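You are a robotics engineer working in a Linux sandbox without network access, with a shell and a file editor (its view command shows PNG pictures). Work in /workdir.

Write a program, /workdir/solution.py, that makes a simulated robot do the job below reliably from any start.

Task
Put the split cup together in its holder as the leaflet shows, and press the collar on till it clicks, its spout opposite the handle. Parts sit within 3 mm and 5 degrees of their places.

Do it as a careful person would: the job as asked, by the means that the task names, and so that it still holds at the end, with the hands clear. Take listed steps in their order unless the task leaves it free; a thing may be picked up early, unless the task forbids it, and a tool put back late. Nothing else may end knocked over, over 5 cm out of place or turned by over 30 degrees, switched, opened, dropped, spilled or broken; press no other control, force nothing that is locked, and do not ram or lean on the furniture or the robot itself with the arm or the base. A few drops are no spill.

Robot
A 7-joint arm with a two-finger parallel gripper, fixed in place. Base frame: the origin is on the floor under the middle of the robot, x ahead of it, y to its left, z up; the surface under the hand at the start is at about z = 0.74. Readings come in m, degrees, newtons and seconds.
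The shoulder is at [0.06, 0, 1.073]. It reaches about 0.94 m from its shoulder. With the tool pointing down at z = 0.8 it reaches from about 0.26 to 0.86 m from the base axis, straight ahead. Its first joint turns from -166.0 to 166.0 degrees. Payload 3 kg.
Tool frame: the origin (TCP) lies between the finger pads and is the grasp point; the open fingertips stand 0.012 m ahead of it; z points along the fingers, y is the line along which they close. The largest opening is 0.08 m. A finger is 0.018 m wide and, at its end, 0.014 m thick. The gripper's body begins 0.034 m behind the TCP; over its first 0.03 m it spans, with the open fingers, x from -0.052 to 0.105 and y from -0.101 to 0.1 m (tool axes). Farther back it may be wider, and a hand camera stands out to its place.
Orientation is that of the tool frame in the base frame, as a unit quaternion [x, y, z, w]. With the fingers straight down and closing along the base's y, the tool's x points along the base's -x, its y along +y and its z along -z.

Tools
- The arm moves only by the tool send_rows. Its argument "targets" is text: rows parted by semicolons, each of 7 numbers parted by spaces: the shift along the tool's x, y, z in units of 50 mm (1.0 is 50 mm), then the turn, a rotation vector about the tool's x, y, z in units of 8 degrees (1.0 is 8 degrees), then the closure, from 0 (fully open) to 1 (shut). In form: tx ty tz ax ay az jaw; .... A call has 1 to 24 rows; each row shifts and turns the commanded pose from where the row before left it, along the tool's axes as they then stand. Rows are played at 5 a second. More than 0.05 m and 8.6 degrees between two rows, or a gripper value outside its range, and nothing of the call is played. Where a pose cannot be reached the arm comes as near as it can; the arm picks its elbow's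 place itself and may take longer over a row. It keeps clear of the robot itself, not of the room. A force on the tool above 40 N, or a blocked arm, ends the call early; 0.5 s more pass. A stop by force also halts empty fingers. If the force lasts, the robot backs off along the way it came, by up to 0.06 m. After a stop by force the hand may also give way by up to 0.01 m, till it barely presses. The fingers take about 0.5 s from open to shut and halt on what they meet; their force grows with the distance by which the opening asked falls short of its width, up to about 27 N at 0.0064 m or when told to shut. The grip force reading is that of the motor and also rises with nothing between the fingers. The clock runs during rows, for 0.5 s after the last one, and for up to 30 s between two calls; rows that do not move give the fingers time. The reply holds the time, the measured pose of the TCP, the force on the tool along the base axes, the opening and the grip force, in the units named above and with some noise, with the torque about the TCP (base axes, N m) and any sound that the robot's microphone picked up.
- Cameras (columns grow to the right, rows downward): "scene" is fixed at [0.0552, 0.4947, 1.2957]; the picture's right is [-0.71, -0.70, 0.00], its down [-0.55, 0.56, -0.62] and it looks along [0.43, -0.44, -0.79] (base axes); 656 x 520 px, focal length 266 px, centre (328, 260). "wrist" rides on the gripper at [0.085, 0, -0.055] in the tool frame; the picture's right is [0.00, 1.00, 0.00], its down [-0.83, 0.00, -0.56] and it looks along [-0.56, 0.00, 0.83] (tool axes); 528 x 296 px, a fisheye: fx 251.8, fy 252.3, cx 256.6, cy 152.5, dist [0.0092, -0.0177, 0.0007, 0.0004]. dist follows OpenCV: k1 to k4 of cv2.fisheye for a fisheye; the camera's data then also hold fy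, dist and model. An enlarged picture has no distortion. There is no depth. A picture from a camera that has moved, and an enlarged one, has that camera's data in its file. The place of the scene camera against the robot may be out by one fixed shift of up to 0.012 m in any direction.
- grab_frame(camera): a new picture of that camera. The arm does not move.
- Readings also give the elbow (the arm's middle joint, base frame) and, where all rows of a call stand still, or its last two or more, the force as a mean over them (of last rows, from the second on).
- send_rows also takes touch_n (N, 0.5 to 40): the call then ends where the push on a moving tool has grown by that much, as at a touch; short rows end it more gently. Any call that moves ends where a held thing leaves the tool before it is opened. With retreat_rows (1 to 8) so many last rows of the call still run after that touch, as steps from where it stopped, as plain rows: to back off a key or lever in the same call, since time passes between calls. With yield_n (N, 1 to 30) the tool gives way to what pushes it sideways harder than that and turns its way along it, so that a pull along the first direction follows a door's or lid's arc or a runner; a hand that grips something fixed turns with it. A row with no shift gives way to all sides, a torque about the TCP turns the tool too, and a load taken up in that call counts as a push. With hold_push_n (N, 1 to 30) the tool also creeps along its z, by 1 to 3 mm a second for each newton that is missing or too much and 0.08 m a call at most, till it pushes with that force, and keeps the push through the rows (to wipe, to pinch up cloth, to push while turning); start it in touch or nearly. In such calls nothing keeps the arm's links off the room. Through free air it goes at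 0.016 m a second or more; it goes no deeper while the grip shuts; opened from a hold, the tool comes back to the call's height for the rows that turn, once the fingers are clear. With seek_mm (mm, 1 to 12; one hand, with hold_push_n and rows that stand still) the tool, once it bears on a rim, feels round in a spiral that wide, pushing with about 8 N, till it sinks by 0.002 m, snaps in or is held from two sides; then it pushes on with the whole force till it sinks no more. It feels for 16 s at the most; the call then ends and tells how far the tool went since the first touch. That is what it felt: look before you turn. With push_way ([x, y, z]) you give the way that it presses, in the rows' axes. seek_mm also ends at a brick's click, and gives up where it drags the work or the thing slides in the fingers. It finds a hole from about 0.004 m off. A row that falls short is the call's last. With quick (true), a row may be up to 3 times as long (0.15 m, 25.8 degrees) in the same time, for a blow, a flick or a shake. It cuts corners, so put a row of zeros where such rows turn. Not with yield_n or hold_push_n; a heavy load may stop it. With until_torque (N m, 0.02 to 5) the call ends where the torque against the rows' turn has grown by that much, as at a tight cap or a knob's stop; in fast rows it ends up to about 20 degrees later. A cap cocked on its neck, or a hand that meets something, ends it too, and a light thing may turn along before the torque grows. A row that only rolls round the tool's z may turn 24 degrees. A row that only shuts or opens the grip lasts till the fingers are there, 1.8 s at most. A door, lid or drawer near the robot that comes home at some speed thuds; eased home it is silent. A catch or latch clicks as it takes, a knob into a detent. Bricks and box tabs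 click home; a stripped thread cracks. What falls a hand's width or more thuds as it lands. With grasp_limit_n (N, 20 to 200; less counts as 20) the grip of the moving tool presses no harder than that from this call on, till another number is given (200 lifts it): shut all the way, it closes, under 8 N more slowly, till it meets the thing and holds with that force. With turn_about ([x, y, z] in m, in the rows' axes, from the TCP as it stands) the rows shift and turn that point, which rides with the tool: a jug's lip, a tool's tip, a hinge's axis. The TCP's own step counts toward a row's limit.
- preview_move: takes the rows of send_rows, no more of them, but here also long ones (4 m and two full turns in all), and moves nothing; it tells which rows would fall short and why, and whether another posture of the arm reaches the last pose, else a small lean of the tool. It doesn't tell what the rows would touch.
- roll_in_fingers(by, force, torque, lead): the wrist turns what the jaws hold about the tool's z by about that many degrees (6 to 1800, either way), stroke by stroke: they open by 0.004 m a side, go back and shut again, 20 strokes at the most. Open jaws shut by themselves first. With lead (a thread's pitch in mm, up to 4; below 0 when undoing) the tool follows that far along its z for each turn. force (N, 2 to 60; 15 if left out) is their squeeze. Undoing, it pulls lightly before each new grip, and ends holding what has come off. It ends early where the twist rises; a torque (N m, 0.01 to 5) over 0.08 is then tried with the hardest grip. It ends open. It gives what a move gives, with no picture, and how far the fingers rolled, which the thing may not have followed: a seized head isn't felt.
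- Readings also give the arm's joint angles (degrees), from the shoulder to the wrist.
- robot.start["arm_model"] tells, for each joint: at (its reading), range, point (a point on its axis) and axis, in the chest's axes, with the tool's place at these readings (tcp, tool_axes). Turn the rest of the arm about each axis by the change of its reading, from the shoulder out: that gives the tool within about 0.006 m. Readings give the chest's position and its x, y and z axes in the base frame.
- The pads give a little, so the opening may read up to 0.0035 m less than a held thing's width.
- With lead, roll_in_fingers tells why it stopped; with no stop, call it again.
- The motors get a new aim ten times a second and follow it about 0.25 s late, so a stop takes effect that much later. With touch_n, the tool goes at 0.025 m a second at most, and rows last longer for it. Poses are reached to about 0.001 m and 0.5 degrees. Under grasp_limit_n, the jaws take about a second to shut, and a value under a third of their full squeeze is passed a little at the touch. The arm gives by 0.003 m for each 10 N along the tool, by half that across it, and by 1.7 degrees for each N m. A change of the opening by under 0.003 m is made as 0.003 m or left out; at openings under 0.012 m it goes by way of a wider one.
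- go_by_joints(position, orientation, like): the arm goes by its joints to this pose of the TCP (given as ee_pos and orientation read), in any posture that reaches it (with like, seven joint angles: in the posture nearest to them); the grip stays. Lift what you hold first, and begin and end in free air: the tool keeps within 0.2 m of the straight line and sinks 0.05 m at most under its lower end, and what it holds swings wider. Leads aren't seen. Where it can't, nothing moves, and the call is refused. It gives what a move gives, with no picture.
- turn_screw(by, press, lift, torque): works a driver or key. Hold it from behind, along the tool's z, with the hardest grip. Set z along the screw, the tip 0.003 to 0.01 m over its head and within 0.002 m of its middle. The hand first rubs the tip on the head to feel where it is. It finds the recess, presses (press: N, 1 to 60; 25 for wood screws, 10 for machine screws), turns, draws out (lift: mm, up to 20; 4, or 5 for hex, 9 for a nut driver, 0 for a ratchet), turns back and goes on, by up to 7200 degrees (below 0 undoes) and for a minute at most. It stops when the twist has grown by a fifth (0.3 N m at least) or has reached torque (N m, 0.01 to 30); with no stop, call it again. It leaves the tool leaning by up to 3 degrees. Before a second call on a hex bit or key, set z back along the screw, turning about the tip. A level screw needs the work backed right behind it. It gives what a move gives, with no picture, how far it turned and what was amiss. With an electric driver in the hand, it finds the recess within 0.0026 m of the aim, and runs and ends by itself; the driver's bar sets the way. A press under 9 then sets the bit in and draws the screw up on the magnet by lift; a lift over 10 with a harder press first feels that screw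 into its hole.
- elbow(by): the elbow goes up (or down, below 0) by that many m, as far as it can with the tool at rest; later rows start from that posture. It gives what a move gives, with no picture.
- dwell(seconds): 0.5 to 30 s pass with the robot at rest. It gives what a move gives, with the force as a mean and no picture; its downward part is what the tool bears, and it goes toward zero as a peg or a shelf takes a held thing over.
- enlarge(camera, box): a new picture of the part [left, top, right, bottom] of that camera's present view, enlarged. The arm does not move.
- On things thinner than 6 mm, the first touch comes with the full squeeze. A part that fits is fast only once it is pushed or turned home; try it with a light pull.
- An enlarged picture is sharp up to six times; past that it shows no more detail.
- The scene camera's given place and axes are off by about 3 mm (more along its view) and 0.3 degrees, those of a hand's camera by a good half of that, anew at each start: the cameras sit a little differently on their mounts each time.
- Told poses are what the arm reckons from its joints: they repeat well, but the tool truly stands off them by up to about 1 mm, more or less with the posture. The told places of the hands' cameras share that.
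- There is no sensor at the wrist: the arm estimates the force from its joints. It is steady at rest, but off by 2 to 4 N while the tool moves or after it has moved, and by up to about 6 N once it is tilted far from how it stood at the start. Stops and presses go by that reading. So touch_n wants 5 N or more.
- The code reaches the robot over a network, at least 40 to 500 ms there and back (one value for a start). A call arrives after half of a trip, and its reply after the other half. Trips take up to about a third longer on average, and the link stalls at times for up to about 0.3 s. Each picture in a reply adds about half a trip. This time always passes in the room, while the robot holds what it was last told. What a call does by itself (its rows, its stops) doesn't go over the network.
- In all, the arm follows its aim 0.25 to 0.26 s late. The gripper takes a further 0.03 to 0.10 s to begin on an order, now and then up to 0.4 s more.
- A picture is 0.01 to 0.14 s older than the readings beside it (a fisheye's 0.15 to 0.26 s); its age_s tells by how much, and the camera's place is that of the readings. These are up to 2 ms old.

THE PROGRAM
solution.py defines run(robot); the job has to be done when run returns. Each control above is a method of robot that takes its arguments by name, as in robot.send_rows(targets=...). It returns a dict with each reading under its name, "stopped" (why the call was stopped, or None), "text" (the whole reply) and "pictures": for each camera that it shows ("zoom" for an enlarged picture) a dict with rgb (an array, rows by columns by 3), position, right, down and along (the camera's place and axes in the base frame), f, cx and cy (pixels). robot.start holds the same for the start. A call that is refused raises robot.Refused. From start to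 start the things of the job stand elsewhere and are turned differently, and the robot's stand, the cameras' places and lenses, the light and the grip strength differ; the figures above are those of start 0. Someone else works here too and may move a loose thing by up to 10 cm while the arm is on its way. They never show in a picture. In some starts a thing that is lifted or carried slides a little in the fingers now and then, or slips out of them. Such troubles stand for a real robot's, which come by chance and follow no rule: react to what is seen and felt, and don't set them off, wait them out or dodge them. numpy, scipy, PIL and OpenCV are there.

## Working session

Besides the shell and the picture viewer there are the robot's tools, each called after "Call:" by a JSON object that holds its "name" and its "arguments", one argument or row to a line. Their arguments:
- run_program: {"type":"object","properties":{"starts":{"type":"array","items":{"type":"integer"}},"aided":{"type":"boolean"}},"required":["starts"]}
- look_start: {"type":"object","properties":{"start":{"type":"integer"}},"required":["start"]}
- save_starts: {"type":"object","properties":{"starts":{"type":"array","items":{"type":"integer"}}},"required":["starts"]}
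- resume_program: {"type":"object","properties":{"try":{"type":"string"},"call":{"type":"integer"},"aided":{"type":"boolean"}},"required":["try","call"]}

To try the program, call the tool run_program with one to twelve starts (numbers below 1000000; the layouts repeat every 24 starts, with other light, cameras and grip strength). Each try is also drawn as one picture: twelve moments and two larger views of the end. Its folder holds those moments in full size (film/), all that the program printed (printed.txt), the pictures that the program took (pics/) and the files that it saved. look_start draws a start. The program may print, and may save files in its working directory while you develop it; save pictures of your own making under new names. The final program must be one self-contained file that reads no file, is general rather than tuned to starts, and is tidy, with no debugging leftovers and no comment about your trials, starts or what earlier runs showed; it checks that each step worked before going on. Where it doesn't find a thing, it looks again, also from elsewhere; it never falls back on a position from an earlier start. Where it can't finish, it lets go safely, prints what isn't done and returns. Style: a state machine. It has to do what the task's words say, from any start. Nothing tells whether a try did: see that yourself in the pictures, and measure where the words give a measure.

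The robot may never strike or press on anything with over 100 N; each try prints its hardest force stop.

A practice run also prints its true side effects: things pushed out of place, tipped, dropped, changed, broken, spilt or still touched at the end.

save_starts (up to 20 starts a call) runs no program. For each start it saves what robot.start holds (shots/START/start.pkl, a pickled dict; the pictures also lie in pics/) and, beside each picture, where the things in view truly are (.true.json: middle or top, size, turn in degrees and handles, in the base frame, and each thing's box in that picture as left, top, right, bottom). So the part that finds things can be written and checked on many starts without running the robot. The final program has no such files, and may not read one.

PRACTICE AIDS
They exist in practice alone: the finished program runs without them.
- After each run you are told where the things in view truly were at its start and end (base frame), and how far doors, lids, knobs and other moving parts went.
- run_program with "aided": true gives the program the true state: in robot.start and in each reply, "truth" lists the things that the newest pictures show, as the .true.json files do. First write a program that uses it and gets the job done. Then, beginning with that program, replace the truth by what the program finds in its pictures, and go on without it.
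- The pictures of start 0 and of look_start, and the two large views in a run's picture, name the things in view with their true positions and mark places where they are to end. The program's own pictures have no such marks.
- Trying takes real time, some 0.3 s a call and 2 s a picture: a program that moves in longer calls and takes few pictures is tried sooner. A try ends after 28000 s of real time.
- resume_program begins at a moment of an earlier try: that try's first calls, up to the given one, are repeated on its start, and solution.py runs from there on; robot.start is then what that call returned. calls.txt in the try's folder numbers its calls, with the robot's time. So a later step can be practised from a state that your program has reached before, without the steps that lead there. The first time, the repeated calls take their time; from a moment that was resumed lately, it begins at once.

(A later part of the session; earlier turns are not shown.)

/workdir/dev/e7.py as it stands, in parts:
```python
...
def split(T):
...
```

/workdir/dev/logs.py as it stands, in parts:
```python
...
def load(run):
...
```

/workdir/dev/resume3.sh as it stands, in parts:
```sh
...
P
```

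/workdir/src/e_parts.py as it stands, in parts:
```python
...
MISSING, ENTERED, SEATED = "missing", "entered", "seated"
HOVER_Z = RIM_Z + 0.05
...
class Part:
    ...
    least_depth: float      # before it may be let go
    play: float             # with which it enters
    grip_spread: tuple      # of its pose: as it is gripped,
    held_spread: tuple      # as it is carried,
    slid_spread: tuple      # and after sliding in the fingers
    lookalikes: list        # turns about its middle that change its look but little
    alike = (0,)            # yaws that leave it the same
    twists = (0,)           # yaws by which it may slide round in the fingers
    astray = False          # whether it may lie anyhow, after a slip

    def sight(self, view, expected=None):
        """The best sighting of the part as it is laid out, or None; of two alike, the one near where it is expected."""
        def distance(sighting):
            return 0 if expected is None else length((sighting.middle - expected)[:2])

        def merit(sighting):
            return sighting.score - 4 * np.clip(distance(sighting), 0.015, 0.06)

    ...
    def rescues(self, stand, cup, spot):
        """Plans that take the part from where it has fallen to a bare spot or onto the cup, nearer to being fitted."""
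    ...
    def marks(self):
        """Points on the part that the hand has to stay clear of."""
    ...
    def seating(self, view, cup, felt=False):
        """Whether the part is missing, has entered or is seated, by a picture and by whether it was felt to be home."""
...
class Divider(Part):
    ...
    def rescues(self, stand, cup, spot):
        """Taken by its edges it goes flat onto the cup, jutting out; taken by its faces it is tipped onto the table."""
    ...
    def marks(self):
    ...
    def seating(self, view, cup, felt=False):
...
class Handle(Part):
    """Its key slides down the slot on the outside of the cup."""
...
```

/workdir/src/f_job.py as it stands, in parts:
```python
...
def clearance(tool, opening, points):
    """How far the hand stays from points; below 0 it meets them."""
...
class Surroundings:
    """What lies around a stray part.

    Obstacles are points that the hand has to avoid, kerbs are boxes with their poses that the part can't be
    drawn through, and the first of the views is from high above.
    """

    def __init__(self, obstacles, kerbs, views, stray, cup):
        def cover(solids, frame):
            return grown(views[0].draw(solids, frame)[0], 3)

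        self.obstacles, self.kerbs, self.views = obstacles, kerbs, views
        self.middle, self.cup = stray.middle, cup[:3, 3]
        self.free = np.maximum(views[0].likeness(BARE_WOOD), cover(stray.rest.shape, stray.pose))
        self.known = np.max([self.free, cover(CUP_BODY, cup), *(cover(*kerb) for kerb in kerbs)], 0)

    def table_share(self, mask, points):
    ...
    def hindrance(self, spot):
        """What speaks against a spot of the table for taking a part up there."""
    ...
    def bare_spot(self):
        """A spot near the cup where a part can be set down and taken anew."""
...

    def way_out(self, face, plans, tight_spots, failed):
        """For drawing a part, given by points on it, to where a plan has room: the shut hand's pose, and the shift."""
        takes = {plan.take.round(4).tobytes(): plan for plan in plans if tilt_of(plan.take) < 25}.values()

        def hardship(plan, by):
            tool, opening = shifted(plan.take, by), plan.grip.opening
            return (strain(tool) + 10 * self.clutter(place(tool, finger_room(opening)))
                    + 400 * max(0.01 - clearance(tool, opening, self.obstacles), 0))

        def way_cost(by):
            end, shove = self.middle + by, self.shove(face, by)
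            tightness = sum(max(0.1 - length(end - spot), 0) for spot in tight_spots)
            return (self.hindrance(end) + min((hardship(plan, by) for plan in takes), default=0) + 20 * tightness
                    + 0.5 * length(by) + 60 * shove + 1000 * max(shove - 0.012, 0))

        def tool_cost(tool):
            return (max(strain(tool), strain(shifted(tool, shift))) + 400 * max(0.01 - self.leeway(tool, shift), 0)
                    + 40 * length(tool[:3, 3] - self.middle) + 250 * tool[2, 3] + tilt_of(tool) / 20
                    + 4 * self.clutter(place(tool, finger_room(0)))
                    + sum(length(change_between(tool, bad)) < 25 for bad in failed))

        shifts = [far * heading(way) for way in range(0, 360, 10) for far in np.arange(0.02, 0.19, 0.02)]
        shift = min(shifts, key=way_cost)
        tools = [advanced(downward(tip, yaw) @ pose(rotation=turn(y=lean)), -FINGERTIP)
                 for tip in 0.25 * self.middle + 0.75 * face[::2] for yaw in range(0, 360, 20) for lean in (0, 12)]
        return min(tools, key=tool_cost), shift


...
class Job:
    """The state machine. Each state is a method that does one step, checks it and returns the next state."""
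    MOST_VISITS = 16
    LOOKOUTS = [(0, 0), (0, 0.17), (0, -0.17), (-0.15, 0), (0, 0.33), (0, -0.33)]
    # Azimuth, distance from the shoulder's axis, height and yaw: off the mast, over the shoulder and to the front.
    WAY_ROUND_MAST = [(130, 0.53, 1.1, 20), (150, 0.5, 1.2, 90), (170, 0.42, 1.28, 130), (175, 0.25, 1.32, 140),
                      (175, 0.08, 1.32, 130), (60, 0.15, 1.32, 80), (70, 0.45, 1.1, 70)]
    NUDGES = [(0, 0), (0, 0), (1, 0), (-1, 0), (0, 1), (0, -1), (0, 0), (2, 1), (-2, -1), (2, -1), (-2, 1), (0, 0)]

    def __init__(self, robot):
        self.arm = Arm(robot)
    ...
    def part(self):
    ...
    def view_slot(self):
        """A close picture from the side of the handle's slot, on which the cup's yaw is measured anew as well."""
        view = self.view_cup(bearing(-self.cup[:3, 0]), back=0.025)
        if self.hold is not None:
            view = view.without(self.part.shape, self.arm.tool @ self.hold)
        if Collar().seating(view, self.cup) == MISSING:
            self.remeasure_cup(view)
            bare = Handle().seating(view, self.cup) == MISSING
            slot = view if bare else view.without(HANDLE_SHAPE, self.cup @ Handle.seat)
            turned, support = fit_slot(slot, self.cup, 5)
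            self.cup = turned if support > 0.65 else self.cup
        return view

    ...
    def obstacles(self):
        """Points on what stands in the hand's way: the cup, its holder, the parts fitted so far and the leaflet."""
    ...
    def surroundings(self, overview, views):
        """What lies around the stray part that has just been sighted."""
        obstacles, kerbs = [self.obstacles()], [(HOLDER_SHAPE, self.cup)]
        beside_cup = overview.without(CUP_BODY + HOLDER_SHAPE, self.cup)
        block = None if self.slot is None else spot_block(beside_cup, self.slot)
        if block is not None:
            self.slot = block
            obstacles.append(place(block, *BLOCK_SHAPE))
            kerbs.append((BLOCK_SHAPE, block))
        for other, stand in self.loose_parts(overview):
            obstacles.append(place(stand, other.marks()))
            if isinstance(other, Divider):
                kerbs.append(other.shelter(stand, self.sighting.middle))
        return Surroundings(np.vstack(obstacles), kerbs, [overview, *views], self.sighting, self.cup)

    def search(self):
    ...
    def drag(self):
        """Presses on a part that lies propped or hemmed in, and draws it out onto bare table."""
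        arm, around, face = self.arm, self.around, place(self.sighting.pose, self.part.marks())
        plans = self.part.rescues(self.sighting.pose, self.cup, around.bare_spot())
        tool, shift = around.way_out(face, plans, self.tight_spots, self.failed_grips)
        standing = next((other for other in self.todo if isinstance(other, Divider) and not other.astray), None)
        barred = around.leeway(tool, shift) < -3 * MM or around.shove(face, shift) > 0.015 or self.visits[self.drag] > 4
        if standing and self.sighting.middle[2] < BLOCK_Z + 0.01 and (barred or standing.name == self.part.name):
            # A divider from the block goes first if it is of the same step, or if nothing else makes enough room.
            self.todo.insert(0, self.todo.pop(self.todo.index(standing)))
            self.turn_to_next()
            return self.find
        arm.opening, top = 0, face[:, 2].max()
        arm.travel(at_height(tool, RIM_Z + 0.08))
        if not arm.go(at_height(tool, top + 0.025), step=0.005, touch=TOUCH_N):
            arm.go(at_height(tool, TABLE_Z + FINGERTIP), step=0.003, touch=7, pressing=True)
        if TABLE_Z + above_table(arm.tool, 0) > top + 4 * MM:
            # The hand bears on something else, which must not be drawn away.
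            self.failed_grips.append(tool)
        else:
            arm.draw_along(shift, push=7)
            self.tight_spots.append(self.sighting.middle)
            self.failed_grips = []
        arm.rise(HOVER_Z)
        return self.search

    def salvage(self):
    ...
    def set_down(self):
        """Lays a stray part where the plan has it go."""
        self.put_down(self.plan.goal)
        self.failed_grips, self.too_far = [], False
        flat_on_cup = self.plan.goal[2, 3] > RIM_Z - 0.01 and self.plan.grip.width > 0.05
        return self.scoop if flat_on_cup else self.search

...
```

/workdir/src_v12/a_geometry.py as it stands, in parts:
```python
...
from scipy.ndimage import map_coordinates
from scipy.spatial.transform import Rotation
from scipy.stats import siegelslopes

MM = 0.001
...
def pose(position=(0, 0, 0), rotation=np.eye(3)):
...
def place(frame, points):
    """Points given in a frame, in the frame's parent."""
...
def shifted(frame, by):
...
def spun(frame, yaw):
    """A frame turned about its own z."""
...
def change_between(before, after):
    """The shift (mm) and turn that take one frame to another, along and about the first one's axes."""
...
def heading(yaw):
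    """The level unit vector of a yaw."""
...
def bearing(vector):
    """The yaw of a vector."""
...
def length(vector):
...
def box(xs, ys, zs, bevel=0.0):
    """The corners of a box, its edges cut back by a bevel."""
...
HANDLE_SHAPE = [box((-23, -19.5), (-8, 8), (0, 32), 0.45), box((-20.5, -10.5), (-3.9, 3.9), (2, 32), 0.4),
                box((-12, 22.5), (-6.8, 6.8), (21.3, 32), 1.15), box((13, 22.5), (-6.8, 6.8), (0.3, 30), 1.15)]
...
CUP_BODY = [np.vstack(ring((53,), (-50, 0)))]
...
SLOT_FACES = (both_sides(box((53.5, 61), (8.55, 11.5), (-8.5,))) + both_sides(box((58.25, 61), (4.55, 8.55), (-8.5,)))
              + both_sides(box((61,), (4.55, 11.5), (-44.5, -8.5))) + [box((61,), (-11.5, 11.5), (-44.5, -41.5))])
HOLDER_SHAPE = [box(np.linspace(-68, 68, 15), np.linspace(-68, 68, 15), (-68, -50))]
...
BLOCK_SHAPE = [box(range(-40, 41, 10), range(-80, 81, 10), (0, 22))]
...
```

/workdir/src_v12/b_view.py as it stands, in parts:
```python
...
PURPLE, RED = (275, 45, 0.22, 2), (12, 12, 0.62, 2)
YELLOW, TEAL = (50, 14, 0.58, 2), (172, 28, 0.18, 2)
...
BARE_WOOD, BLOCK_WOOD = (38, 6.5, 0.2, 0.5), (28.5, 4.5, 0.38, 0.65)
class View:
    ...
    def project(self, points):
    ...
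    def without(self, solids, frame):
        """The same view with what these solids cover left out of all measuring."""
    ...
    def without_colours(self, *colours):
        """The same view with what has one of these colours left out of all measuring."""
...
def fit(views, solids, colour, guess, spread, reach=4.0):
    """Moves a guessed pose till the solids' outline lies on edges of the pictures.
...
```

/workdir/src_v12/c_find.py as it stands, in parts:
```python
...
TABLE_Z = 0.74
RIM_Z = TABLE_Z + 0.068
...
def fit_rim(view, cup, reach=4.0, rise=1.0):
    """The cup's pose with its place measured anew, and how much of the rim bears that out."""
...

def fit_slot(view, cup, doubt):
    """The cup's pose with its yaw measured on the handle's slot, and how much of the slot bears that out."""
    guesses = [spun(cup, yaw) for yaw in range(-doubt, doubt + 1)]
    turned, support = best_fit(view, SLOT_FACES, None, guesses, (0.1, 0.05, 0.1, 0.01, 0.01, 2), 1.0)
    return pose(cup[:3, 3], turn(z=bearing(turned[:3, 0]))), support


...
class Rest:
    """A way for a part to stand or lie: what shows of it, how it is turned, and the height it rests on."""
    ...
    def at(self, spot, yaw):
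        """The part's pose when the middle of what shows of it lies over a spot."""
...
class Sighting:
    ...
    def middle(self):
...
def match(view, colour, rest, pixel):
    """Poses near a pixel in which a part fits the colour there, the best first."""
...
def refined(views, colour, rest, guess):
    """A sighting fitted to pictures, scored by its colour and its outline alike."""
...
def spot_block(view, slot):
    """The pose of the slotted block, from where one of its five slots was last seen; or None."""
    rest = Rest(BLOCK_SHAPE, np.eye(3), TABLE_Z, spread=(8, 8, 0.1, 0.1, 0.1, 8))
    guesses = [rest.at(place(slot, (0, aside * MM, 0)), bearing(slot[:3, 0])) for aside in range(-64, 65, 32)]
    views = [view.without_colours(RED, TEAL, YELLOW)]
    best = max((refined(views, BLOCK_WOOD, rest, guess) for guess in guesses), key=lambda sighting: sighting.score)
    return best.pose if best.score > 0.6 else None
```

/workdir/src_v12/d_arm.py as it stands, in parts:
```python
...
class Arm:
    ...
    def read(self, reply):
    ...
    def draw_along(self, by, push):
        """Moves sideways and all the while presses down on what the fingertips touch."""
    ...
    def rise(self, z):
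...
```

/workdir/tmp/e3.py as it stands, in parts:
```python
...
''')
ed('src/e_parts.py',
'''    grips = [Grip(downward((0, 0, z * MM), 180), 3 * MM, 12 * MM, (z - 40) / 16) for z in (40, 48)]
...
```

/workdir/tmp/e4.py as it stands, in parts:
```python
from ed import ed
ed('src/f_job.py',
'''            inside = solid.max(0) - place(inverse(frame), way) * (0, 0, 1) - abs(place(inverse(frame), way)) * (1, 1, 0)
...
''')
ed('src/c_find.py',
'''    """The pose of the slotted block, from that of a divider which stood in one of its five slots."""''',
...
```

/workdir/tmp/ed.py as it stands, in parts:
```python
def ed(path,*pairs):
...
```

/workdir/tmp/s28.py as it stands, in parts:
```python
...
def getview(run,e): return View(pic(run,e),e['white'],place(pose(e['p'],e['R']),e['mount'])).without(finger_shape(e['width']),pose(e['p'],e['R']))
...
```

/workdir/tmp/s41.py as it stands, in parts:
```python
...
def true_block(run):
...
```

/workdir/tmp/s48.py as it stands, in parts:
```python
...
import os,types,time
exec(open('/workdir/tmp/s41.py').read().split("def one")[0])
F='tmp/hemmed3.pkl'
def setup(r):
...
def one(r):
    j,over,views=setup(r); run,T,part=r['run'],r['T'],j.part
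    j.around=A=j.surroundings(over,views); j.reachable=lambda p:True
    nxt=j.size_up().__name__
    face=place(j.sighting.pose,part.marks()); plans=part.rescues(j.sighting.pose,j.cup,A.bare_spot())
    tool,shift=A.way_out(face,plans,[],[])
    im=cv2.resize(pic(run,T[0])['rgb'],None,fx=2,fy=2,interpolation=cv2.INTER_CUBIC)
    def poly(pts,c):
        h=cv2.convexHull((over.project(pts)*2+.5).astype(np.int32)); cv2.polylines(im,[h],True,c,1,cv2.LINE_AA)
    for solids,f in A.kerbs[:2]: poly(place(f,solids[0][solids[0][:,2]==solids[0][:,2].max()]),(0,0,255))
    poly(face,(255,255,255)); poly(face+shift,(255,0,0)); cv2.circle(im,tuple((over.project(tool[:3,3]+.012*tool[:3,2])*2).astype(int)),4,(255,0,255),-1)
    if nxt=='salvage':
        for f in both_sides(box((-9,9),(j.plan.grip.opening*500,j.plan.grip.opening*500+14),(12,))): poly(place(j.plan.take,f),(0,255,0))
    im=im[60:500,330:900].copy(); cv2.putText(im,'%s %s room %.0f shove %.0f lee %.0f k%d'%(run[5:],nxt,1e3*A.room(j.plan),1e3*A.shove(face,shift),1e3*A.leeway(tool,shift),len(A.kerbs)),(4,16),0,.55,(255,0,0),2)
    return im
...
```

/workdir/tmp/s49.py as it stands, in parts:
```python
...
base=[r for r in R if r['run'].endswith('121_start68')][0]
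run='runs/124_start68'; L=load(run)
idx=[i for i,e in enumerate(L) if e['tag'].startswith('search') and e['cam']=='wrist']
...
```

View /workdir/tmp/a.png

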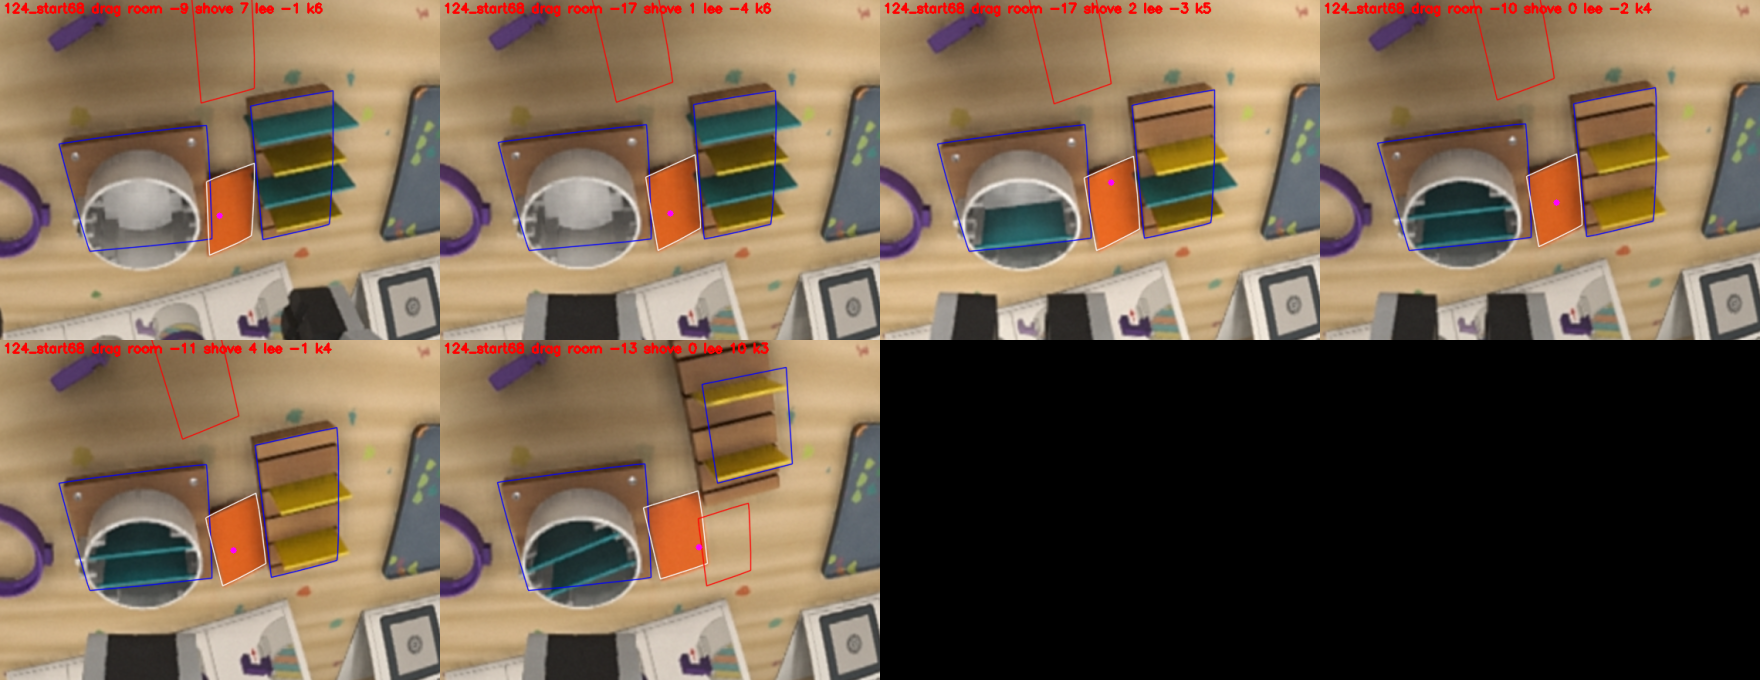

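```bash
cd /workdir && sed -n 1,30p tmp/s41.py | cut -c1-240; grep -n 'def best_fit' -A16 src/b_view.py; grep -n 'def fit' -A48 src/b_view.py | head -90; sed -n 105,154p src/a_geometry.py; nproc
```

```text
import os
exec(open('/workdir/tmp/s28.py').read().split("def build")[0])
BL={0:(.33,.479,-53),1:(.013,.742,-9),2:(.511,.552,-17),3:(.428,.556,-22),4:(.025,.726,1),5:(.003,.492,0),8:(-.012,.771,-4),9:(.517,.553,-80),10:(.093,.645,3),11:(.34,.494,-10),12:(.119,.618,2),13:(.027,.681,-35),14:(.395,.481,-35),15:(.528
def true_block(run):
    k=int(re.search(r'start(\d+)',run).group(1))%24
    return pose((*BL[k][:2],TABLE_Z),turn(z=BL[k][2])) if k in BL else None
def one(run):
    B=true_block(run)
    if B is None: return
    with contextlib.redirect_stdout(io.StringIO()) as b: L=load(run)
    if b.getvalue(): return
    E=[e for e in L if e['tag'].startswith('find handle')]
    if not E: return
    e=E[0]; v=getview(run,e); top=v.draw([box((-36,36),(-76,76),(22,))],B)[0]>0; m=v.draw([box((-40,40),(-80,80),(0,22))],B)[0]
    band=(grown(m,14)>grown(m,4))
    f=lambda mask:np.r_[np.percentile(v.hsv[...,0][mask],[25,50,75]),np.median(v.hsv[...,1][mask]),np.median(v.hsv[...,2][mask])]
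    return run[5:],np.r_[f(top),f(band),v.share(BROWN,top),v.share(BARE_WOOD,top),v.share(BROWN,band),v.share(BARE_WOOD,band)]
if __name__=='__main__':
    runs=[r for r in sorted(glob.glob('runs/*_start*')) if int(r[5:8])>=40 and os.path.exists(r+'/log.pkl')]
    with Pool() as p: R=[r for r in p.map(one,runs,4) if r]
    a=np.array([r[1] for r in R]); np.set_printoptions(suppress=True,linewidth=200); print(len(R)); print(np.round(np.percentile(a,[0,2,10,50,90,98,100],axis=0),2))
198:def best_fit(view, solids, colour, guesses, spread, reach=3.0):
199-    """The best of the fits that begin at several guesses."""
200-    return max((fit([view], solids, colour, guess, spread, reach) for guess in guesses), key=lambda trial: trial[1])
201-
202-
203-def stencil(view, solids, frame):
204-    """Weights that add up to 1 over the solids and to -1 over a band around them."""
205-    mask = view.draw(solids, frame)[0]
206-    band = grown(mask, int(np.clip(3 * MM * view.scale(frame[:3, 3]), 2, 12))) - mask
207-    mask, band = mask * ~view.hidden, band * ~view.hidden
208-    return (mask / max(mask.sum(), 1) - band / max(band.sum(), 1)).astype(np.float32)
209-
210-
211-def agreement(view, solids, colour, frame):
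212-    """1 where the colour fills the solids' outline and no more, 0 where it has nothing to do with it."""
213-    return float((stencil(view, solids, frame) * view.likeness(colour)).sum())
161:def fit(views, solids, colour, guess, spread, reach=4.0):
162-    """Moves a guessed pose till the solids' outline lies on edges of the pictures.
163-
164-    The spread tells how far the guess may be off along (mm) and about its own axes, the reach how
165-    far (mm) to look for edges at first. Gives the pose and the share of the outline that was found.
166-    """
167-    change, spread, support = np.zeros(6), np.asarray(spread, float), 0.0
168-    for stage in (1, 1, 0.6, 0.35, 0.2, 0):
169-        frame, marks = moved(guess, change), []
170-        for view in views:
171-            points, normals = view.outline(solids, frame)
172-            pixels = view.project(place(frame, points))
173-            span = int(np.clip(reach * MM * stage * view.scale(frame[:3, 3]), 3, 40))
174-            offsets, clear = view.edges(pixels, normals, colour, span)
175-            # A long straight edge counts for little more than a short one.
176-            shares = 1 / ((normals @ normals.T > 0.97).sum(1) + 8)
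177-            marks.append((view, points, normals, (pixels * normals).sum(1) + offsets, clear, shares, 0 * shares + span))
178-        targets, clear, shares, spans = (np.concatenate([mark[k] for mark in marks]) for k in (3, 4, 5, 6))
179-        if len(targets) < 12:
180-            return guess, 0.0
181-
182-        def misses(trial):
183-            return targets - np.concatenate([(view.project(place(moved(guess, trial), points)) * normals).sum(1)
184-                                             for view, points, normals, *_ in marks])
185-
186-        miss = misses(change)
187-        slopes = np.stack([(miss - misses(change + 0.05 * axis)) / 0.05 for axis in np.eye(6)], 1)
188-        step = np.zeros(6)
189-        for softness in (1, 0.6, 0.35, 0.35):
190-            weights = 25 * shares * clear / (1 + ((miss - slopes @ step) / (softness * spans)) ** 2) ** 2
191-            weighted = slopes.T * weights
192-            step = np.linalg.solve(weighted @ slopes + np.diag(spread ** -2), weighted @ miss - change / spread ** 2)
193-        change += step
194-        support = float(np.average((clear > 0.15) & (abs(miss - slopes @ step) < 1.5), weights=shares))
195-    return moved(guess, change), support
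196-
197-
198-def best_fit(view, solids, colour, guesses, spread, reach=3.0):
199-    """The best of the fits that begin at several guesses."""
200-    return max((fit([view], solids, colour, guess, spread, reach) for guess in guesses), key=lambda trial: trial[1])
201-
202-
203-def stencil(view, solids, frame):
204-    """Weights that add up to 1 over the solids and to -1 over a band around them."""
205-    mask = view.draw(solids, frame)[0]
206-    band = grown(mask, int(np.clip(3 * MM * view.scale(frame[:3, 3]), 2, 12))) - mask
207-    mask, band = mask * ~view.hidden, band * ~view.hidden
208-    return (mask / max(mask.sum(), 1) - band / max(band.sum(), 1)).astype(np.float32)
209-

def ring(radii, zs, first=0.0, last=360.0, step=7.5):
    """A ring, or an arc of one, as a row of wedges."""
    angles = np.radians(np.linspace(first, last, round((last - first) / step) + 1))
    return [np.array([(r * np.cos(a), r * np.sin(a), z) for a in pair for r in radii for z in zs]) * MM
            for pair in zip(angles, angles[1:])]


def both_sides(solid):
    return [solid, solid * (1, -1, 1)]


def prism(outline, zs):
    return np.array([(x, y, z) for x, y in outline for z in zs]) * MM


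def divider_shape(size):
    """A plate whose two lower corners are cut off."""
    half = size / 2
    return [np.vstack([box((-half, half), (-1.5, 1.5), (3, 58)), box((3 - half, half - 3), (-1.5, 1.5), (0,))])]


# A part's frame lies in the middle of its foot; x runs the way that the cup's x does when it is fitted.
HANDLE_SHAPE = [box((-23, -19.5), (-8, 8), (0, 32), 0.45), box((-20.5, -10.5), (-3.9, 3.9), (2, 32), 0.4),
                box((-12, 22.5), (-6.8, 6.8), (21.3, 32), 1.15), box((13, 22.5), (-6.8, 6.8), (0.3, 30), 1.15)]
COLLAR_SHAPE = (ring((53.75, 56.75), (0, 23.7), -157.5, 157.5) + ring((53.75, 56.75), (0, 11.5), 157.5, 202.5)
                + ring((46, 55), (7.9, 11.5)) + [box((55, 64), (-11.4, 11.4), (0, 11.5), 0.5)]
                + both_sides(prism([(-50.3, 21.2), (-51.7, 23.6), (-71, 8.2), (-72.4, 10.6)], (8, 23.7)))
                + [prism([(-50.3, 21.2), (-50.3, -21.2), (-71.9, 9), (-71.9, -9)], (9, 11.5))])

# The cup's frame lies in the middle of its rim, x toward the handle's slot.
CUP_BODY = [np.vstack(ring((53,), (-50, 0)))]
CUP_RIM = [np.vstack(pair) for pair in zip(ring((50, 52.2), (0,), step=5), ring((53.15,), (-1,), step=5))]
SLOT_BLOCK = [box((52, 61), (-11.5, 11.5), (-44.5, -8.5))]
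SLOT_FACES = (both_sides(box((53.5, 61), (8.55, 11.5), (-8.5,))) + both_sides(box((58.25, 61), (4.55, 8.55), (-8.5,)))
              + both_sides(box((61,), (4.55, 11.5), (-44.5, -8.5))) + [box((61,), (-11.5, 11.5), (-44.5, -41.5))])
HOLDER_SHAPE = [box(np.linspace(-68, 68, 15), np.linspace(-68, 68, 15), (-68, -50))]

# The slotted block's frame lies in the middle of its foot, x along its slots.
BLOCK_SHAPE = [box(range(-40, 41, 10), range(-80, 81, 10), (0, 22))]

# The leaflet's frame lies in its foot, x along it and z up the sheet; it is drawn wider, as its ends may be hidden.
LEAFLET_SHAPE = [box((x, x + 20), (0,), range(30, 300, 5)) for x in range(-320, 320, 20)]


def finger_shape(opening):
    """Both fingers, in the tool's frame."""
    gap = opening / 2 / MM
    link = np.array([(x, gap + y, z) for x in (-10, 10) for y, z in ((8, -8), (15, -8), (17, -34), (32, -34))])
    return both_sides(box((-9, 9), (gap, gap + 14), (-9, 10))) + both_sides(link * MM)
2
```

```bash
cd /workdir && cat > tmp/s50.py <<'P'
exec(open('/workdir/tmp/s41.py').read().split("def one")[0])
import time
def one(a):
    run,k=a
    with contextlib.redirect_stdout(io.StringIO()) as b: L=load(run)
    if b.getvalue(): return
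    E=[e for e in L if e['tag'].startswith('inspect') and ('divider' in e['tag'] or 'handle' in e['tag'])]
    if len(E)<=k: return
    e=E[k]; v=getview(run,e); cup=e['cup']
    rim,s=fit_rim(v,cup,2,.3)
    if s>.7: cup=pose((*rim[:2,3],RIM_Z),cup[:3,:3])
    bare=Handle().seating(v,cup)==MISSING
    if not bare: v=v.without(HANDLE_SHAPE,cup@Handle.seat)
    t=time.time()
    F=[fit([v],SLOT_FACES,None,spun(cup,y),(0.1,0.05,0.1,.01,.01,2),1.0) for y in range(-45,46)]
    t=time.time()-t
    Y=np.array([change_between(cup,f[0])[5] for f in F]); S=np.array([f[1] for f in F])
    return run[5:],k,bare,S[abs(Y)<3].max(),S[abs(Y)>6].max(),Y[abs(Y)>6][S[abs(Y)>6].argmax()],t
if __name__=='__main__':
    runs=[r for r in sorted(glob.glob('runs/1[01]*_start*')) if os.path.exists(r+'/log.pkl')][::2]
    J=[(r,i%7) for i,r in enumerate(runs)][:60]+[('runs/124_start68',k) for k in range(3)]
    with Pool() as p: R=[r for r in p.map(one,J,2) if r]
    for r in R: print(r[0],r[1],r[2],np.round(r[3:],2))
P
time python3 tmp/s50.py
```

```text
100_start457 0 True [ 0.87  0.24 15.3   0.73]
100_start459 1 True [  0.85   0.22 -15.02   0.68]
100_start461 2 True [ 0.84  0.2  15.21  0.7 ]
100_start463 3 True [  0.77   0.2  -15.7    0.72]
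100_start465 4 True [  0.85   0.25 -15.44   0.72]
100_start467 5 True [  0.89   0.29 -15.15   0.77]
101_start461 6 False [  0.52   0.21 -15.81   0.64]
103_start70 0 True [  0.86   0.22 -15.32   0.69]
105_start436 1 True [  0.83   0.23 -15.28   0.72]
105_start447 2 True [  0.87   0.24 -15.31   0.75]
105_start457 3 True [  0.85   0.23 -15.09   0.75]
105_start460 4 True [  0.83   0.25 -15.44   0.73]
105_start470 5 True [  0.82   0.25 -15.53   0.79]
105_start472 6 False [ 0.74  0.31 -6.16  0.79]
110_start474 2 True [  0.79   0.23 -15.51   0.81]
110_start476 3 True [  0.86   0.22 -15.41   0.87]
110_start478 4 True [ 0.84  0.23 15.31  0.81]
110_start480 5 True [  0.94   0.25 -15.17   0.89]
110_start482 6 False [ 0.55  0.21 -6.19  0.72]
110_start484 0 True [  0.82   0.2  -15.4    0.83]
114_start475 2 True [  0.86   0.25 -15.42   0.82]
116_start438 3 False [  0.59   0.19 -15.72   0.8 ]
118_start24 4 True [  0.9    0.27 -15.35   0.7 ]
118_start27 5 True [  0.87   0.27 -15.36   0.75]
118_start35 6 True [  0.83   0.26 -15.06   0.71]
118_start38 0 True [  0.91   0.26 -15.12   0.8 ]
118_start42 1 True [  0.84   0.21 -15.29   0.77]
118_start45 2 True [  0.84   0.2  -15.32   0.73]
119_start24 3 True [  0.84   0.24 -15.06   0.79]
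124_start68 0 True [  0.87   0.22 -15.35   0.79]
124_start68 1 True [  0.88   0.22 -14.91   0.77]
124_start68 2 True [  0.86   0.22 -15.43   0.88]
real	0m15.571s
user	0m28.783s
sys	0m0.301s
```

```bash
cd /workdir && cat > tmp/s51.py <<'P'
exec(open('/workdir/tmp/s48.py').read().split("if __name__")[0])
def spot_block2(view, slot):
    yaw = round(bearing(slot[:3, 0]))
    rest = Rest(BLOCK_SHAPE, np.eye(3), TABLE_Z, range(yaw - 24, yaw + 25, 3), (5, 5, 0.1, 0.1, 0.1, 5))
    view = view.without_colours(RED, TEAL, YELLOW)
    seeds = view.project(place(slot, box((0,), (-45, 0, 45), (0,))))
    rough = [sighting for seed in seeds for sighting in match(view, BLOCK_WOOD, rest, seed)[:3]]
    best = max((refined([view], BLOCK_WOOD, rest, sighting.pose) for sighting in rough), key=lambda one: one.score)
    return best.pose if best.score > 0.6 else None
def test(i):
    r=R[i]; j,over,views=setup(r); v=over.without(CUP_BODY+HOLDER_SHAPE,j.cup)
    ref=spot_block(v,r['slot']); out=[]
    if ref is None: return i,r['run'][5:],'no ref'
    rng=np.random.default_rng(i); t=time.time()
    pri=[r['slot']]+[spun(shifted(ref,rng.uniform(.015,.033)*heading(rng.uniform(0,360))),rng.uniform(-15,15)) for _ in range(4)]
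    for f in (spot_block,spot_block2):
        o=[]
        for p in pri:
            b=f(v,p); o.append(-1 if b is None else int(1e3*length(b[:3,3]-ref[:3,3])))
        out.append(o)
    B=true_block(r['run'])
    return i,r['run'][5:],None if B is None else int(1e3*length(B[:3,3]-ref[:3,3])),out,round(time.time()-t)
R=pickle.load(open(F,'rb'))
if __name__=='__main__':
    with Pool() as p:
        for o in p.map(test,range(len(R)),1): print(*o)
P
time python3 tmp/s51.py
```

```text
0 079_start28 3 [[0, 0, 0, 0, 0], [0, 0, 0, 0, 0]] 1
1 079_start31 None [[0, 0, -1, -1, 0], [-1, 0, -1, 0, 0]] 1
2 082_start62 1 [[0, 0, 0, 0, 0], [0, 0, 0, 0, 0]] 1
3 082_start70 0 [[0, 0, -1, 0, -1], [-1, 0, -1, -1, 0]] 1
4 100_start461 0 [[0, -1, -1, 0, -1], [18, 0, 30, 0, 0]] 1
5 076_start26 0 [[0, -1, -1, -1, 0], [0, 0, 0, 0, 0]] 1
6 079_start25 3 [[0, -1, -1, 0, 0], [0, 0, 0, 0, 0]] 1
7 079_start26 1 [[0, -1, 0, 0, -1], [0, 0, 0, 0, 0]] 1
8 079_start37 1 [[0, -1, -1, -1, 51], [0, 0, 0, 0, 0]] 1
9 082_start37 1 [[0, -1, 0, -1, 52], [0, 0, 0, 0, 0]] 1
10 082_start49 1 [[0, 0, -1, -1, -1], [0, 0, 0, 0, 0]] 1
11 082_start65 2 [[0, -1, 19, 18, -1], [0, 0, 0, 0, 0]] 1
12 098_start438 None [[0, 0, 0, 0, -1], [0, 0, 0, 0, 0]] 1
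13 110_start483 0 [[0, -1, -1, -1, 0], [0, 0, 0, 0, 0]] 1
14 110_start483 0 [[0, -1, 0, 0, 0], [0, 0, 0, 0, 0]] 1
15 110_start483 0 [[0, -1, 0, -1, 0], [0, 0, 0, 0, 0]] 1
16 110_start483 no ref
17 110_start475 1 [[0, 0, 0, 0, 0], [0, 0, 0, 0, 0]] 1
18 110_start484 1 [[0, -1, -1, -1, 1], [0, 0, 0, 0, 0]] 1
19 118_start24 1 [[0, -1, -1, 0, -1], [0, 0, 0, 0, 0]] 1
20 118_start24 no ref
21 118_start42 0 [[0, -1, -1, -1, 0], [0, 0, 0, 0, 0]] 1
22 118_start42 0 [[0, 0, -1, -1, -1], [0, 0, 0, 0, 0]] 1
23 118_start42 0 [[0, 0, 14, 12, -1], [0, 0, 0, 0, 0]] 1
24 118_start42 3 [[0, -1, -1, -1, 0], [0, 0, 0, 0, 0]] 1
25 118_start27 0 [[0, 0, -1, -1, 0], [0, 0, 0, 0, 0]] 1
26 118_start28 3 [[0, 0, 0, 0, 0], [0, 0, 0, 0, 0]] 1
27 118_start43 1 [[0, -1, -1, 0, -1], [0, 0, 0, 0, 0]] 1
28 121_start53 2 [[0, -1, 17, -1, 0], [0, 0, 0, 0, 0]] 1
29 121_start53 3 [[0, -1, 24, -1, 18], [0, 0, 0, 0, 0]] 1
30 121_start55 None [[0, -1, -1, -1, -1], [0, 0, 0, 0, 0]] 1
31 121_start55 None [[0, 0, 0, 0, 0], [0, 0, 0, 0, 0]] 1
32 121_start68 1 [[0, 0, -1, -1, 0], [0, 0, 0, 0, 0]] 1
33 121_start68 7 [[0, -1, -1, -1, 0], [0, 0, 10, 0, 0]] 1
34 121_start63 0 [[0, 0, -1, -1, -1], [0, 0, 0, 0, 0]] 1
35 121_start50 0 [[0, 0, 0, -1, -1], [0, 0, 0, 0, 0]] 1
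36 124_start68 2 [[0, 0, 0, -1, 0], [0, 0, 0, 0, 0]] 1
37 124_start68 0 [[0, 2, 0, -1, -1], [0, 0, 0, 0, -1]] 1
38 124_start68 1 [[0, 0, 0, -1, -1], [0, 0, 0, 0, 0]] 1
39 124_start68 1 [[0, -1, 0, -1, 0], [0, 0, -1, 0, 0]] 1
40 124_start68 4 [[0, 0, -1, 0, 0], [0, 0, -1, 0, 0]] 1
41 124_start68 no ref
real	0m21.217s
user	0m39.921s
sys	0m0.276s
```

```bash
cd /workdir/tmp && cat ed.py && python3 - <<'P'
from ed import ed
ed('src/c_find.py','''    """The pose of the slotted block, from where one of its five slots was last seen; or None."""
    rest = Rest(BLOCK_SHAPE, np.eye(3), TABLE_Z, spread=(8, 8, 0.1, 0.1, 0.1, 8))
    guesses = [rest.at(place(slot, (0, aside * MM, 0)), bearing(slot[:3, 0])) for aside in range(-64, 65, 32)]
    views = [view.without_colours(RED, TEAL, YELLOW)]
    best = max((refined(views, BLOCK_WOOD, rest, guess) for guess in guesses), key=lambda sighting: sighting.score)
''','''    """The pose of the slotted block, near where one of its five slots was last seen; or None."""
    view, yaw = view.without_colours(RED, TEAL, YELLOW), round(bearing(slot[:3, 0]))
    rest = Rest(BLOCK_SHAPE, np.eye(3), TABLE_Z, range(yaw - 24, yaw + 25, 3), (8, 8, 0.1, 0.1, 0.1, 8))
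    middles = place(slot, box((0,), range(-64, 65, 32), (0,)))
    guesses = [rest.at(middle, yaw) for middle in middles]
    guesses += [rough.pose for pixel in view.project(middles) for rough in match(view, BLOCK_WOOD, rest, pixel)[:2]]
    best = max((refined([view], BLOCK_WOOD, rest, guess) for guess in guesses), key=lambda sighting: sighting.score)
''','''def fit_slot(view, cup, doubt):
    """The cup's pose with its yaw measured on the handle's slot, and how much of the slot bears that out."""
    guesses = [spun(cup, yaw) for yaw in range(-doubt, doubt + 1)]
''','''def fit_slot(view, cup):
    """The cup's pose with its yaw measured on the handle's slot, and how much of the slot bears that out."""
    guesses = [spun(cup, yaw) for yaw in range(-50, 51)]
''')
ed('src/f_job.py','fit_slot(slot, self.cup, 5)','fit_slot(slot, self.cup)')
P
cd /workdir; dev/build.sh; grep -n 'solution\|src' tmp/s28.py | head -3; sed -i 's/for f in (spot_block,spot_block2)/for f in (spot_block,)/' tmp/s51.py; time python3 tmp/s51.py | grep -v '\[\[0, 0, 0, 0, 0\]\]'
```

```text
def ed(path,*pairs):
    p='/workdir/'+path; s=open(p).read()
    for a,b in zip(pairs[::2],pairs[1::2]):
        assert s.count(a)==1,(path,s.count(a),a[:70]); s=s.replace(a,b)
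    open(p,'w').write(s)
def between(path,a,b,new):
    p='/workdir/'+path; s=open(p).read(); assert s.count(a)==1,(path,s.count(a),a); i=s.index(a); j=s.index(b,i+1) if b else len(s)
    open(p,'w').write(s[:i]+new+s[j:])
1935 solution.py
3:exec(''.join(open(f).read() for f in sorted(glob.glob('/workdir/src/*.py'))))
20 118_start24 no ref
41 124_start68 no ref
real	0m30.915s
user	0m59.716s
sys	0m0.247s
```

```bash
cd /workdir/tmp && sed -n 1,22p ../src/a_geometry.py && python3 - <<'P'
from ed import ed
ed('src/f_job.py','''    Obstacles are points that the hand has to avoid, kerbs are boxes with their poses that the part can't be
    drawn through, and the first of the views is from high above.
    """

    def __init__(self, obstacles, kerbs, views, stray, cup):
''','''    Fixed and loose things are given as points that the hand has to avoid, kerbs are boxes with their poses that
    the part can't be drawn through, and the first of the views is from high above.
    """

    def __init__(self, fixed, loose, kerbs, views, stray, cup):
''','''        self.obstacles, self.kerbs, self.views = obstacles, kerbs, views
''','''        self.obstacles, self.loose, self.kerbs, self.views = np.vstack([fixed, loose]), loose, kerbs, views
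''','''    def way_out(self, face, plans, tight_spots, failed):
        """For drawing a part, given by points on it, to where a plan has room: the shut hand's pose, and the shift."""
''','''    def stroke(self, face, tool, shift):
        """A shift, cut short soon after the part or the hand comes close enough to something to take it along."""
        way = shift / length(shift)
        for far in np.arange(0.01, length(shift) - 0.02, 0.01):
            brushing = cdist(face + far * way, self.loose).min(initial=1) < 8 * MM
            if brushing or clearance(shifted(tool, far * way), 0, self.obstacles) < 4 * MM:
                return (far + 0.02) * way
        return shift

    def way_out(self, face, plans, tight_spots, lag, failed):
        """For drawing a part, given by points on it, to where a plan has room: the shut hand's pose, and the shift.

        The lag is the shift that the part has failed to make when it was drawn before.
        """
''','''            return (self.hindrance(end) + min((hardship(plan, by) for plan in takes), default=0) + 20 * tightness
                    + 0.5 * length(by) + 60 * shove + 1000 * max(shove - 0.012, 0))
''','''            in_vain = np.clip(lag @ by / length(by) - 0.01, 0, 0.02)
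            return (self.hindrance(end) + min((hardship(plan, by) for plan in takes), default=0) + 20 * tightness
                    + 0.5 * length(by) + 60 * shove + 1000 * max(shove - 0.012, 0) + 400 * in_vain)
''','''        obstacles, kerbs = [self.obstacles()], [(HOLDER_SHAPE, self.cup)]
''','''        loose, kerbs = [np.empty((0, 3))], [(HOLDER_SHAPE, self.cup)]
''','''            obstacles.append(place(block, *BLOCK_SHAPE))
''','''            loose.append(place(block, *BLOCK_SHAPE))
''','''            obstacles.append(place(stand, other.marks()))
''','''            loose.append(place(stand, other.marks()))
''','''        return Surroundings(np.vstack(obstacles), kerbs, [overview, *views], self.sighting, self.cup)
''','''        return Surroundings(self.obstacles(), np.vstack(loose), kerbs, [overview, *views], self.sighting, self.cup)
''','''        arm, around, face = self.arm, self.around, place(self.sighting.pose, self.part.marks())
        plans = self.part.rescues(self.sighting.pose, self.cup, around.bare_spot())
        tool, shift = around.way_out(face, plans, self.tight_spots, self.failed_grips)
''','''        arm, part, around = self.arm, self.part, self.around
        face, plans = place(self.sighting.pose, part.marks()), part.rescues(self.sighting.pose, self.cup, around.bare_spot())
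        from_block = self.sighting.middle - (0 if self.slot is None else self.slot[:3, 3])
        due = from_block if part.drawn_to is None else part.drawn_to
        tool, shift = around.way_out(face, plans, self.tight_spots, due - from_block, self.failed_grips)
''','''(barred or standing.name == self.part.name):''','''(barred or standing.name == part.name):''',
'''            arm.draw_along(shift, push=7)
            self.tight_spots.append(self.sighting.middle)
            self.failed_grips = []
        arm.rise(HOVER_Z)
        return self.search
''','''            stroke = around.stroke(face, tool, shift)
            arm.draw_along(stroke, push=7)
            self.tight_spots.append(self.sighting.middle)
            part.drawn_to, self.failed_grips = due + stroke, []
        arm.rise(HOVER_Z)
        return self.inspect
''','''        self.failed_grips, self.too_far = [], False
        flat_on_cup''','''        self.failed_grips, self.too_far, self.part.drawn_to = [], False, None
        flat_on_cup''')
ed('src/f_job.py','''        arm, part, around = self.arm, self.part, self.around
        face, plans = place(self.sighting.pose, part.marks()), part.rescues(self.sighting.pose, self.cup, around.bare_spot())
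        from_block = self.sighting.middle - (0''','''        arm, part, around, stand, middle = self.arm, self.part, self.around, self.sighting.pose, self.sighting.middle
        face, plans = place(stand, part.marks()), part.rescues(stand, self.cup, around.bare_spot())
        from_block = middle - (0''','if standing and self.sighting.middle[2] <','if standing and middle[2] <','self.tight_spots.append(self.sighting.middle)','self.tight_spots.append(middle)')
ed('src/e_parts.py','''    astray = False          # whether it may lie anyhow, after a slip
''','''    astray = False          # whether it may lie anyhow, after a slip,
    drawn_to = None         # and where, counted from the block, it has then been drawn if all strokes worked
''')
ed('src/a_geometry.py','from scipy.spatial.transform import Rotation\n','from scipy.spatial.distance import cdist\nfrom scipy.spatial.transform import Rotation\n')
P
cd /workdir; sed -i 's/A.way_out(face,plans,\[\],\[\])/A.way_out(face,plans,[],np.array(eval(os.environ.get("LAG","0,0,0"))),[]); st=A.stroke(face,tool,shift)/; s/poly(face+shift,(255,0,0));/poly(face+shift,(255,0,0)); poly(face+st,(255,255,0));/' tmp/s48.py; dev/build.sh; time python3 tmp/s48.py $(seq 0 15)
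```

```text
"""Put the split cup together: five dividers, the handle, and the collar pressed on till it clicks.

Parts are found by fitting their outlines to pictures of the wrist camera. A state machine (Job)
takes each part through finding, grasping, checking the hold, fitting and checking the result.
Lengths are in metres and angles in degrees; part drawings are written in millimetres.
"""
import copy
import itertools
from collections import Counter
from contextlib import suppress
from dataclasses import dataclass, replace

import cv2
import numpy as np
from scipy.ndimage import map_coordinates
from scipy.spatial.transform import Rotation
from scipy.stats import siegelslopes

MM = 0.001
UP = np.array([0.0, 0.0, 1.0])


1953 solution.py
real	2m47.805s
user	5m28.308s
sys	0m0.230s
```

View /workdir/tmp/a.png

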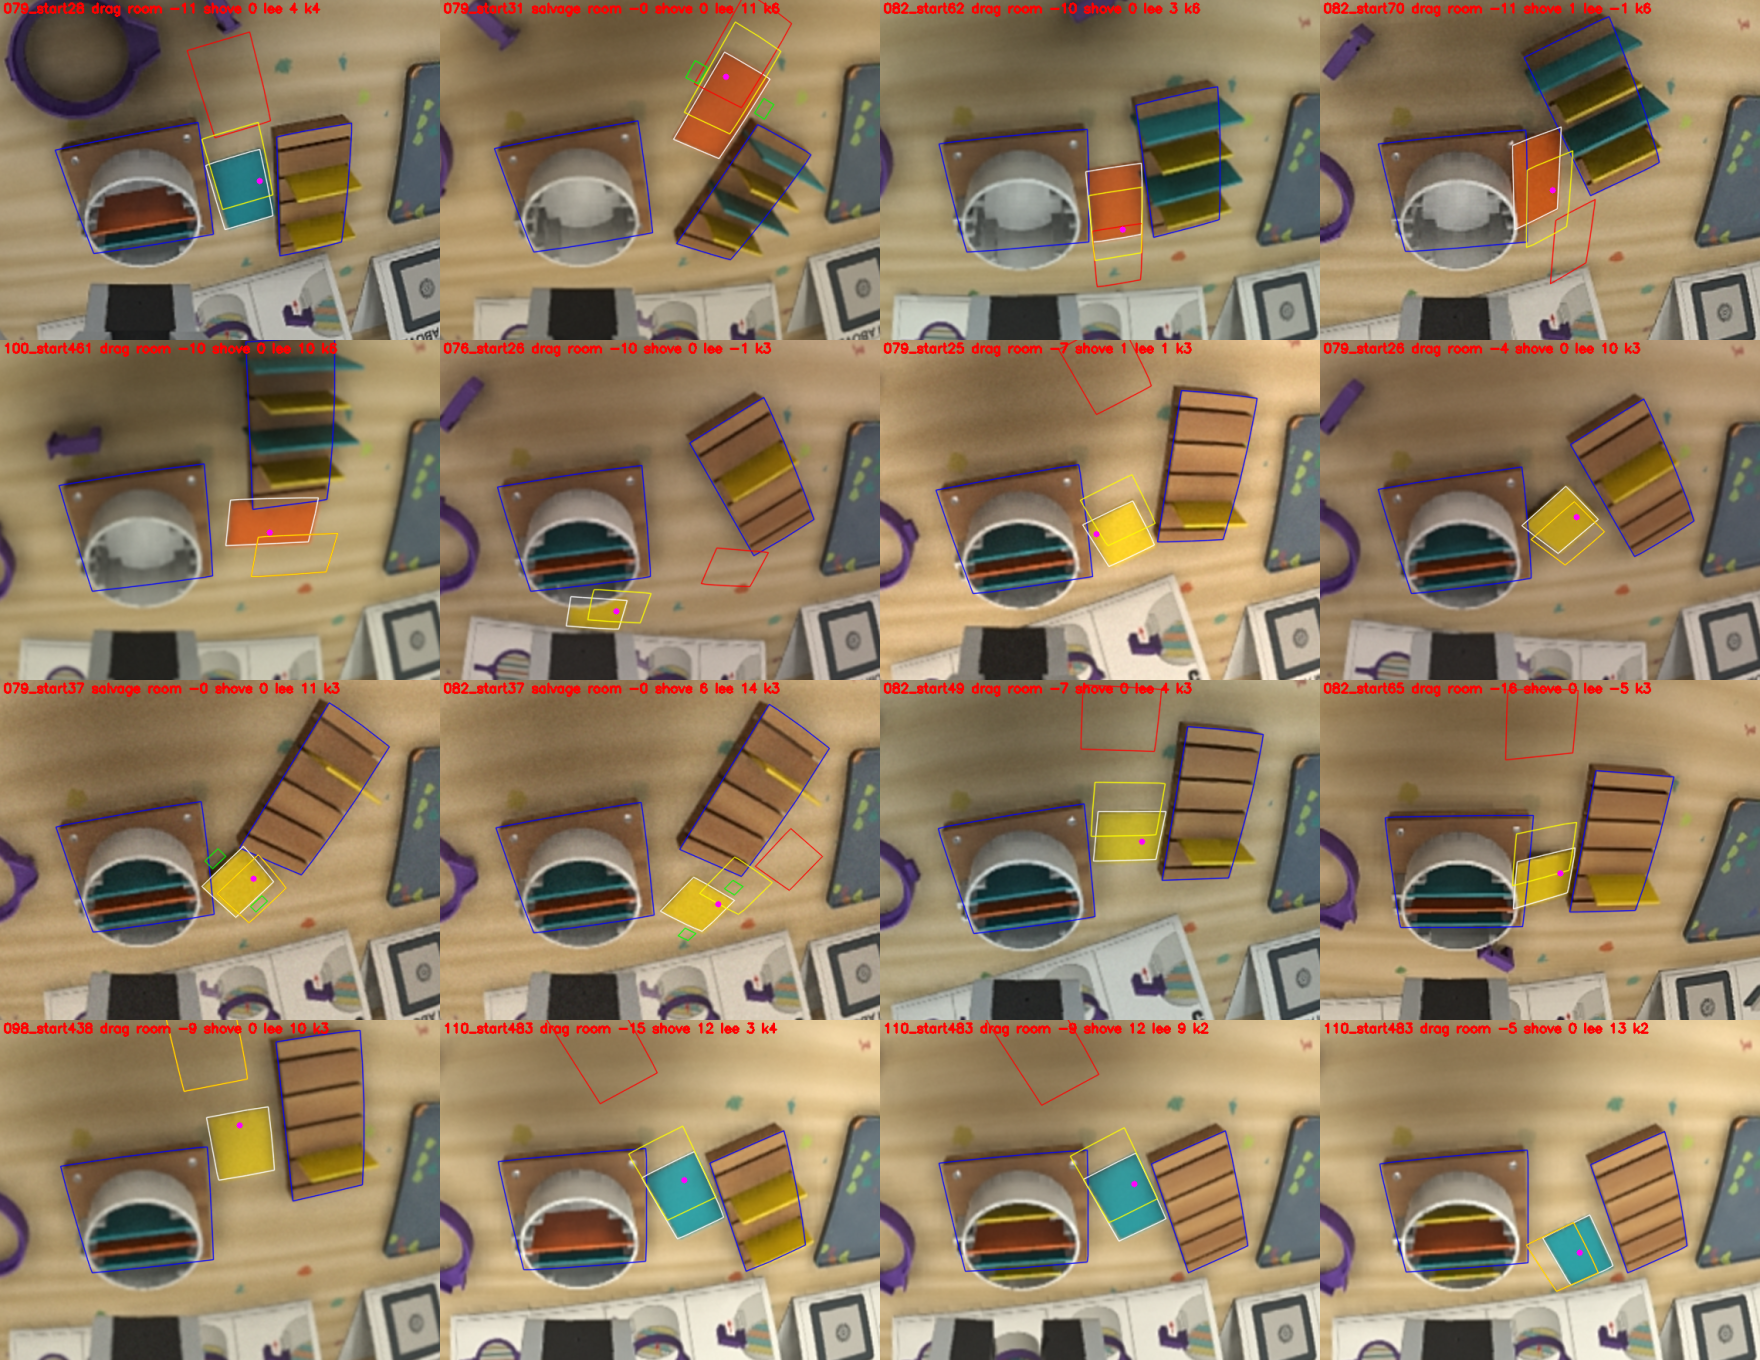

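```bash
cd /workdir/tmp && python3 - <<'P'
from ed import ed
ed('src/f_job.py','self.obstacles) < 4 * MM:','self.obstacles) < 2 * MM:','self.visits[self.drag] > 4','self.visits[self.drag] > 7','MOST_VISITS = 16','MOST_VISITS = 20')
P
cd /workdir && dev/resume3.sh 121_start68 35 | cut -c1-200
```

```text
1953 solution.py
```

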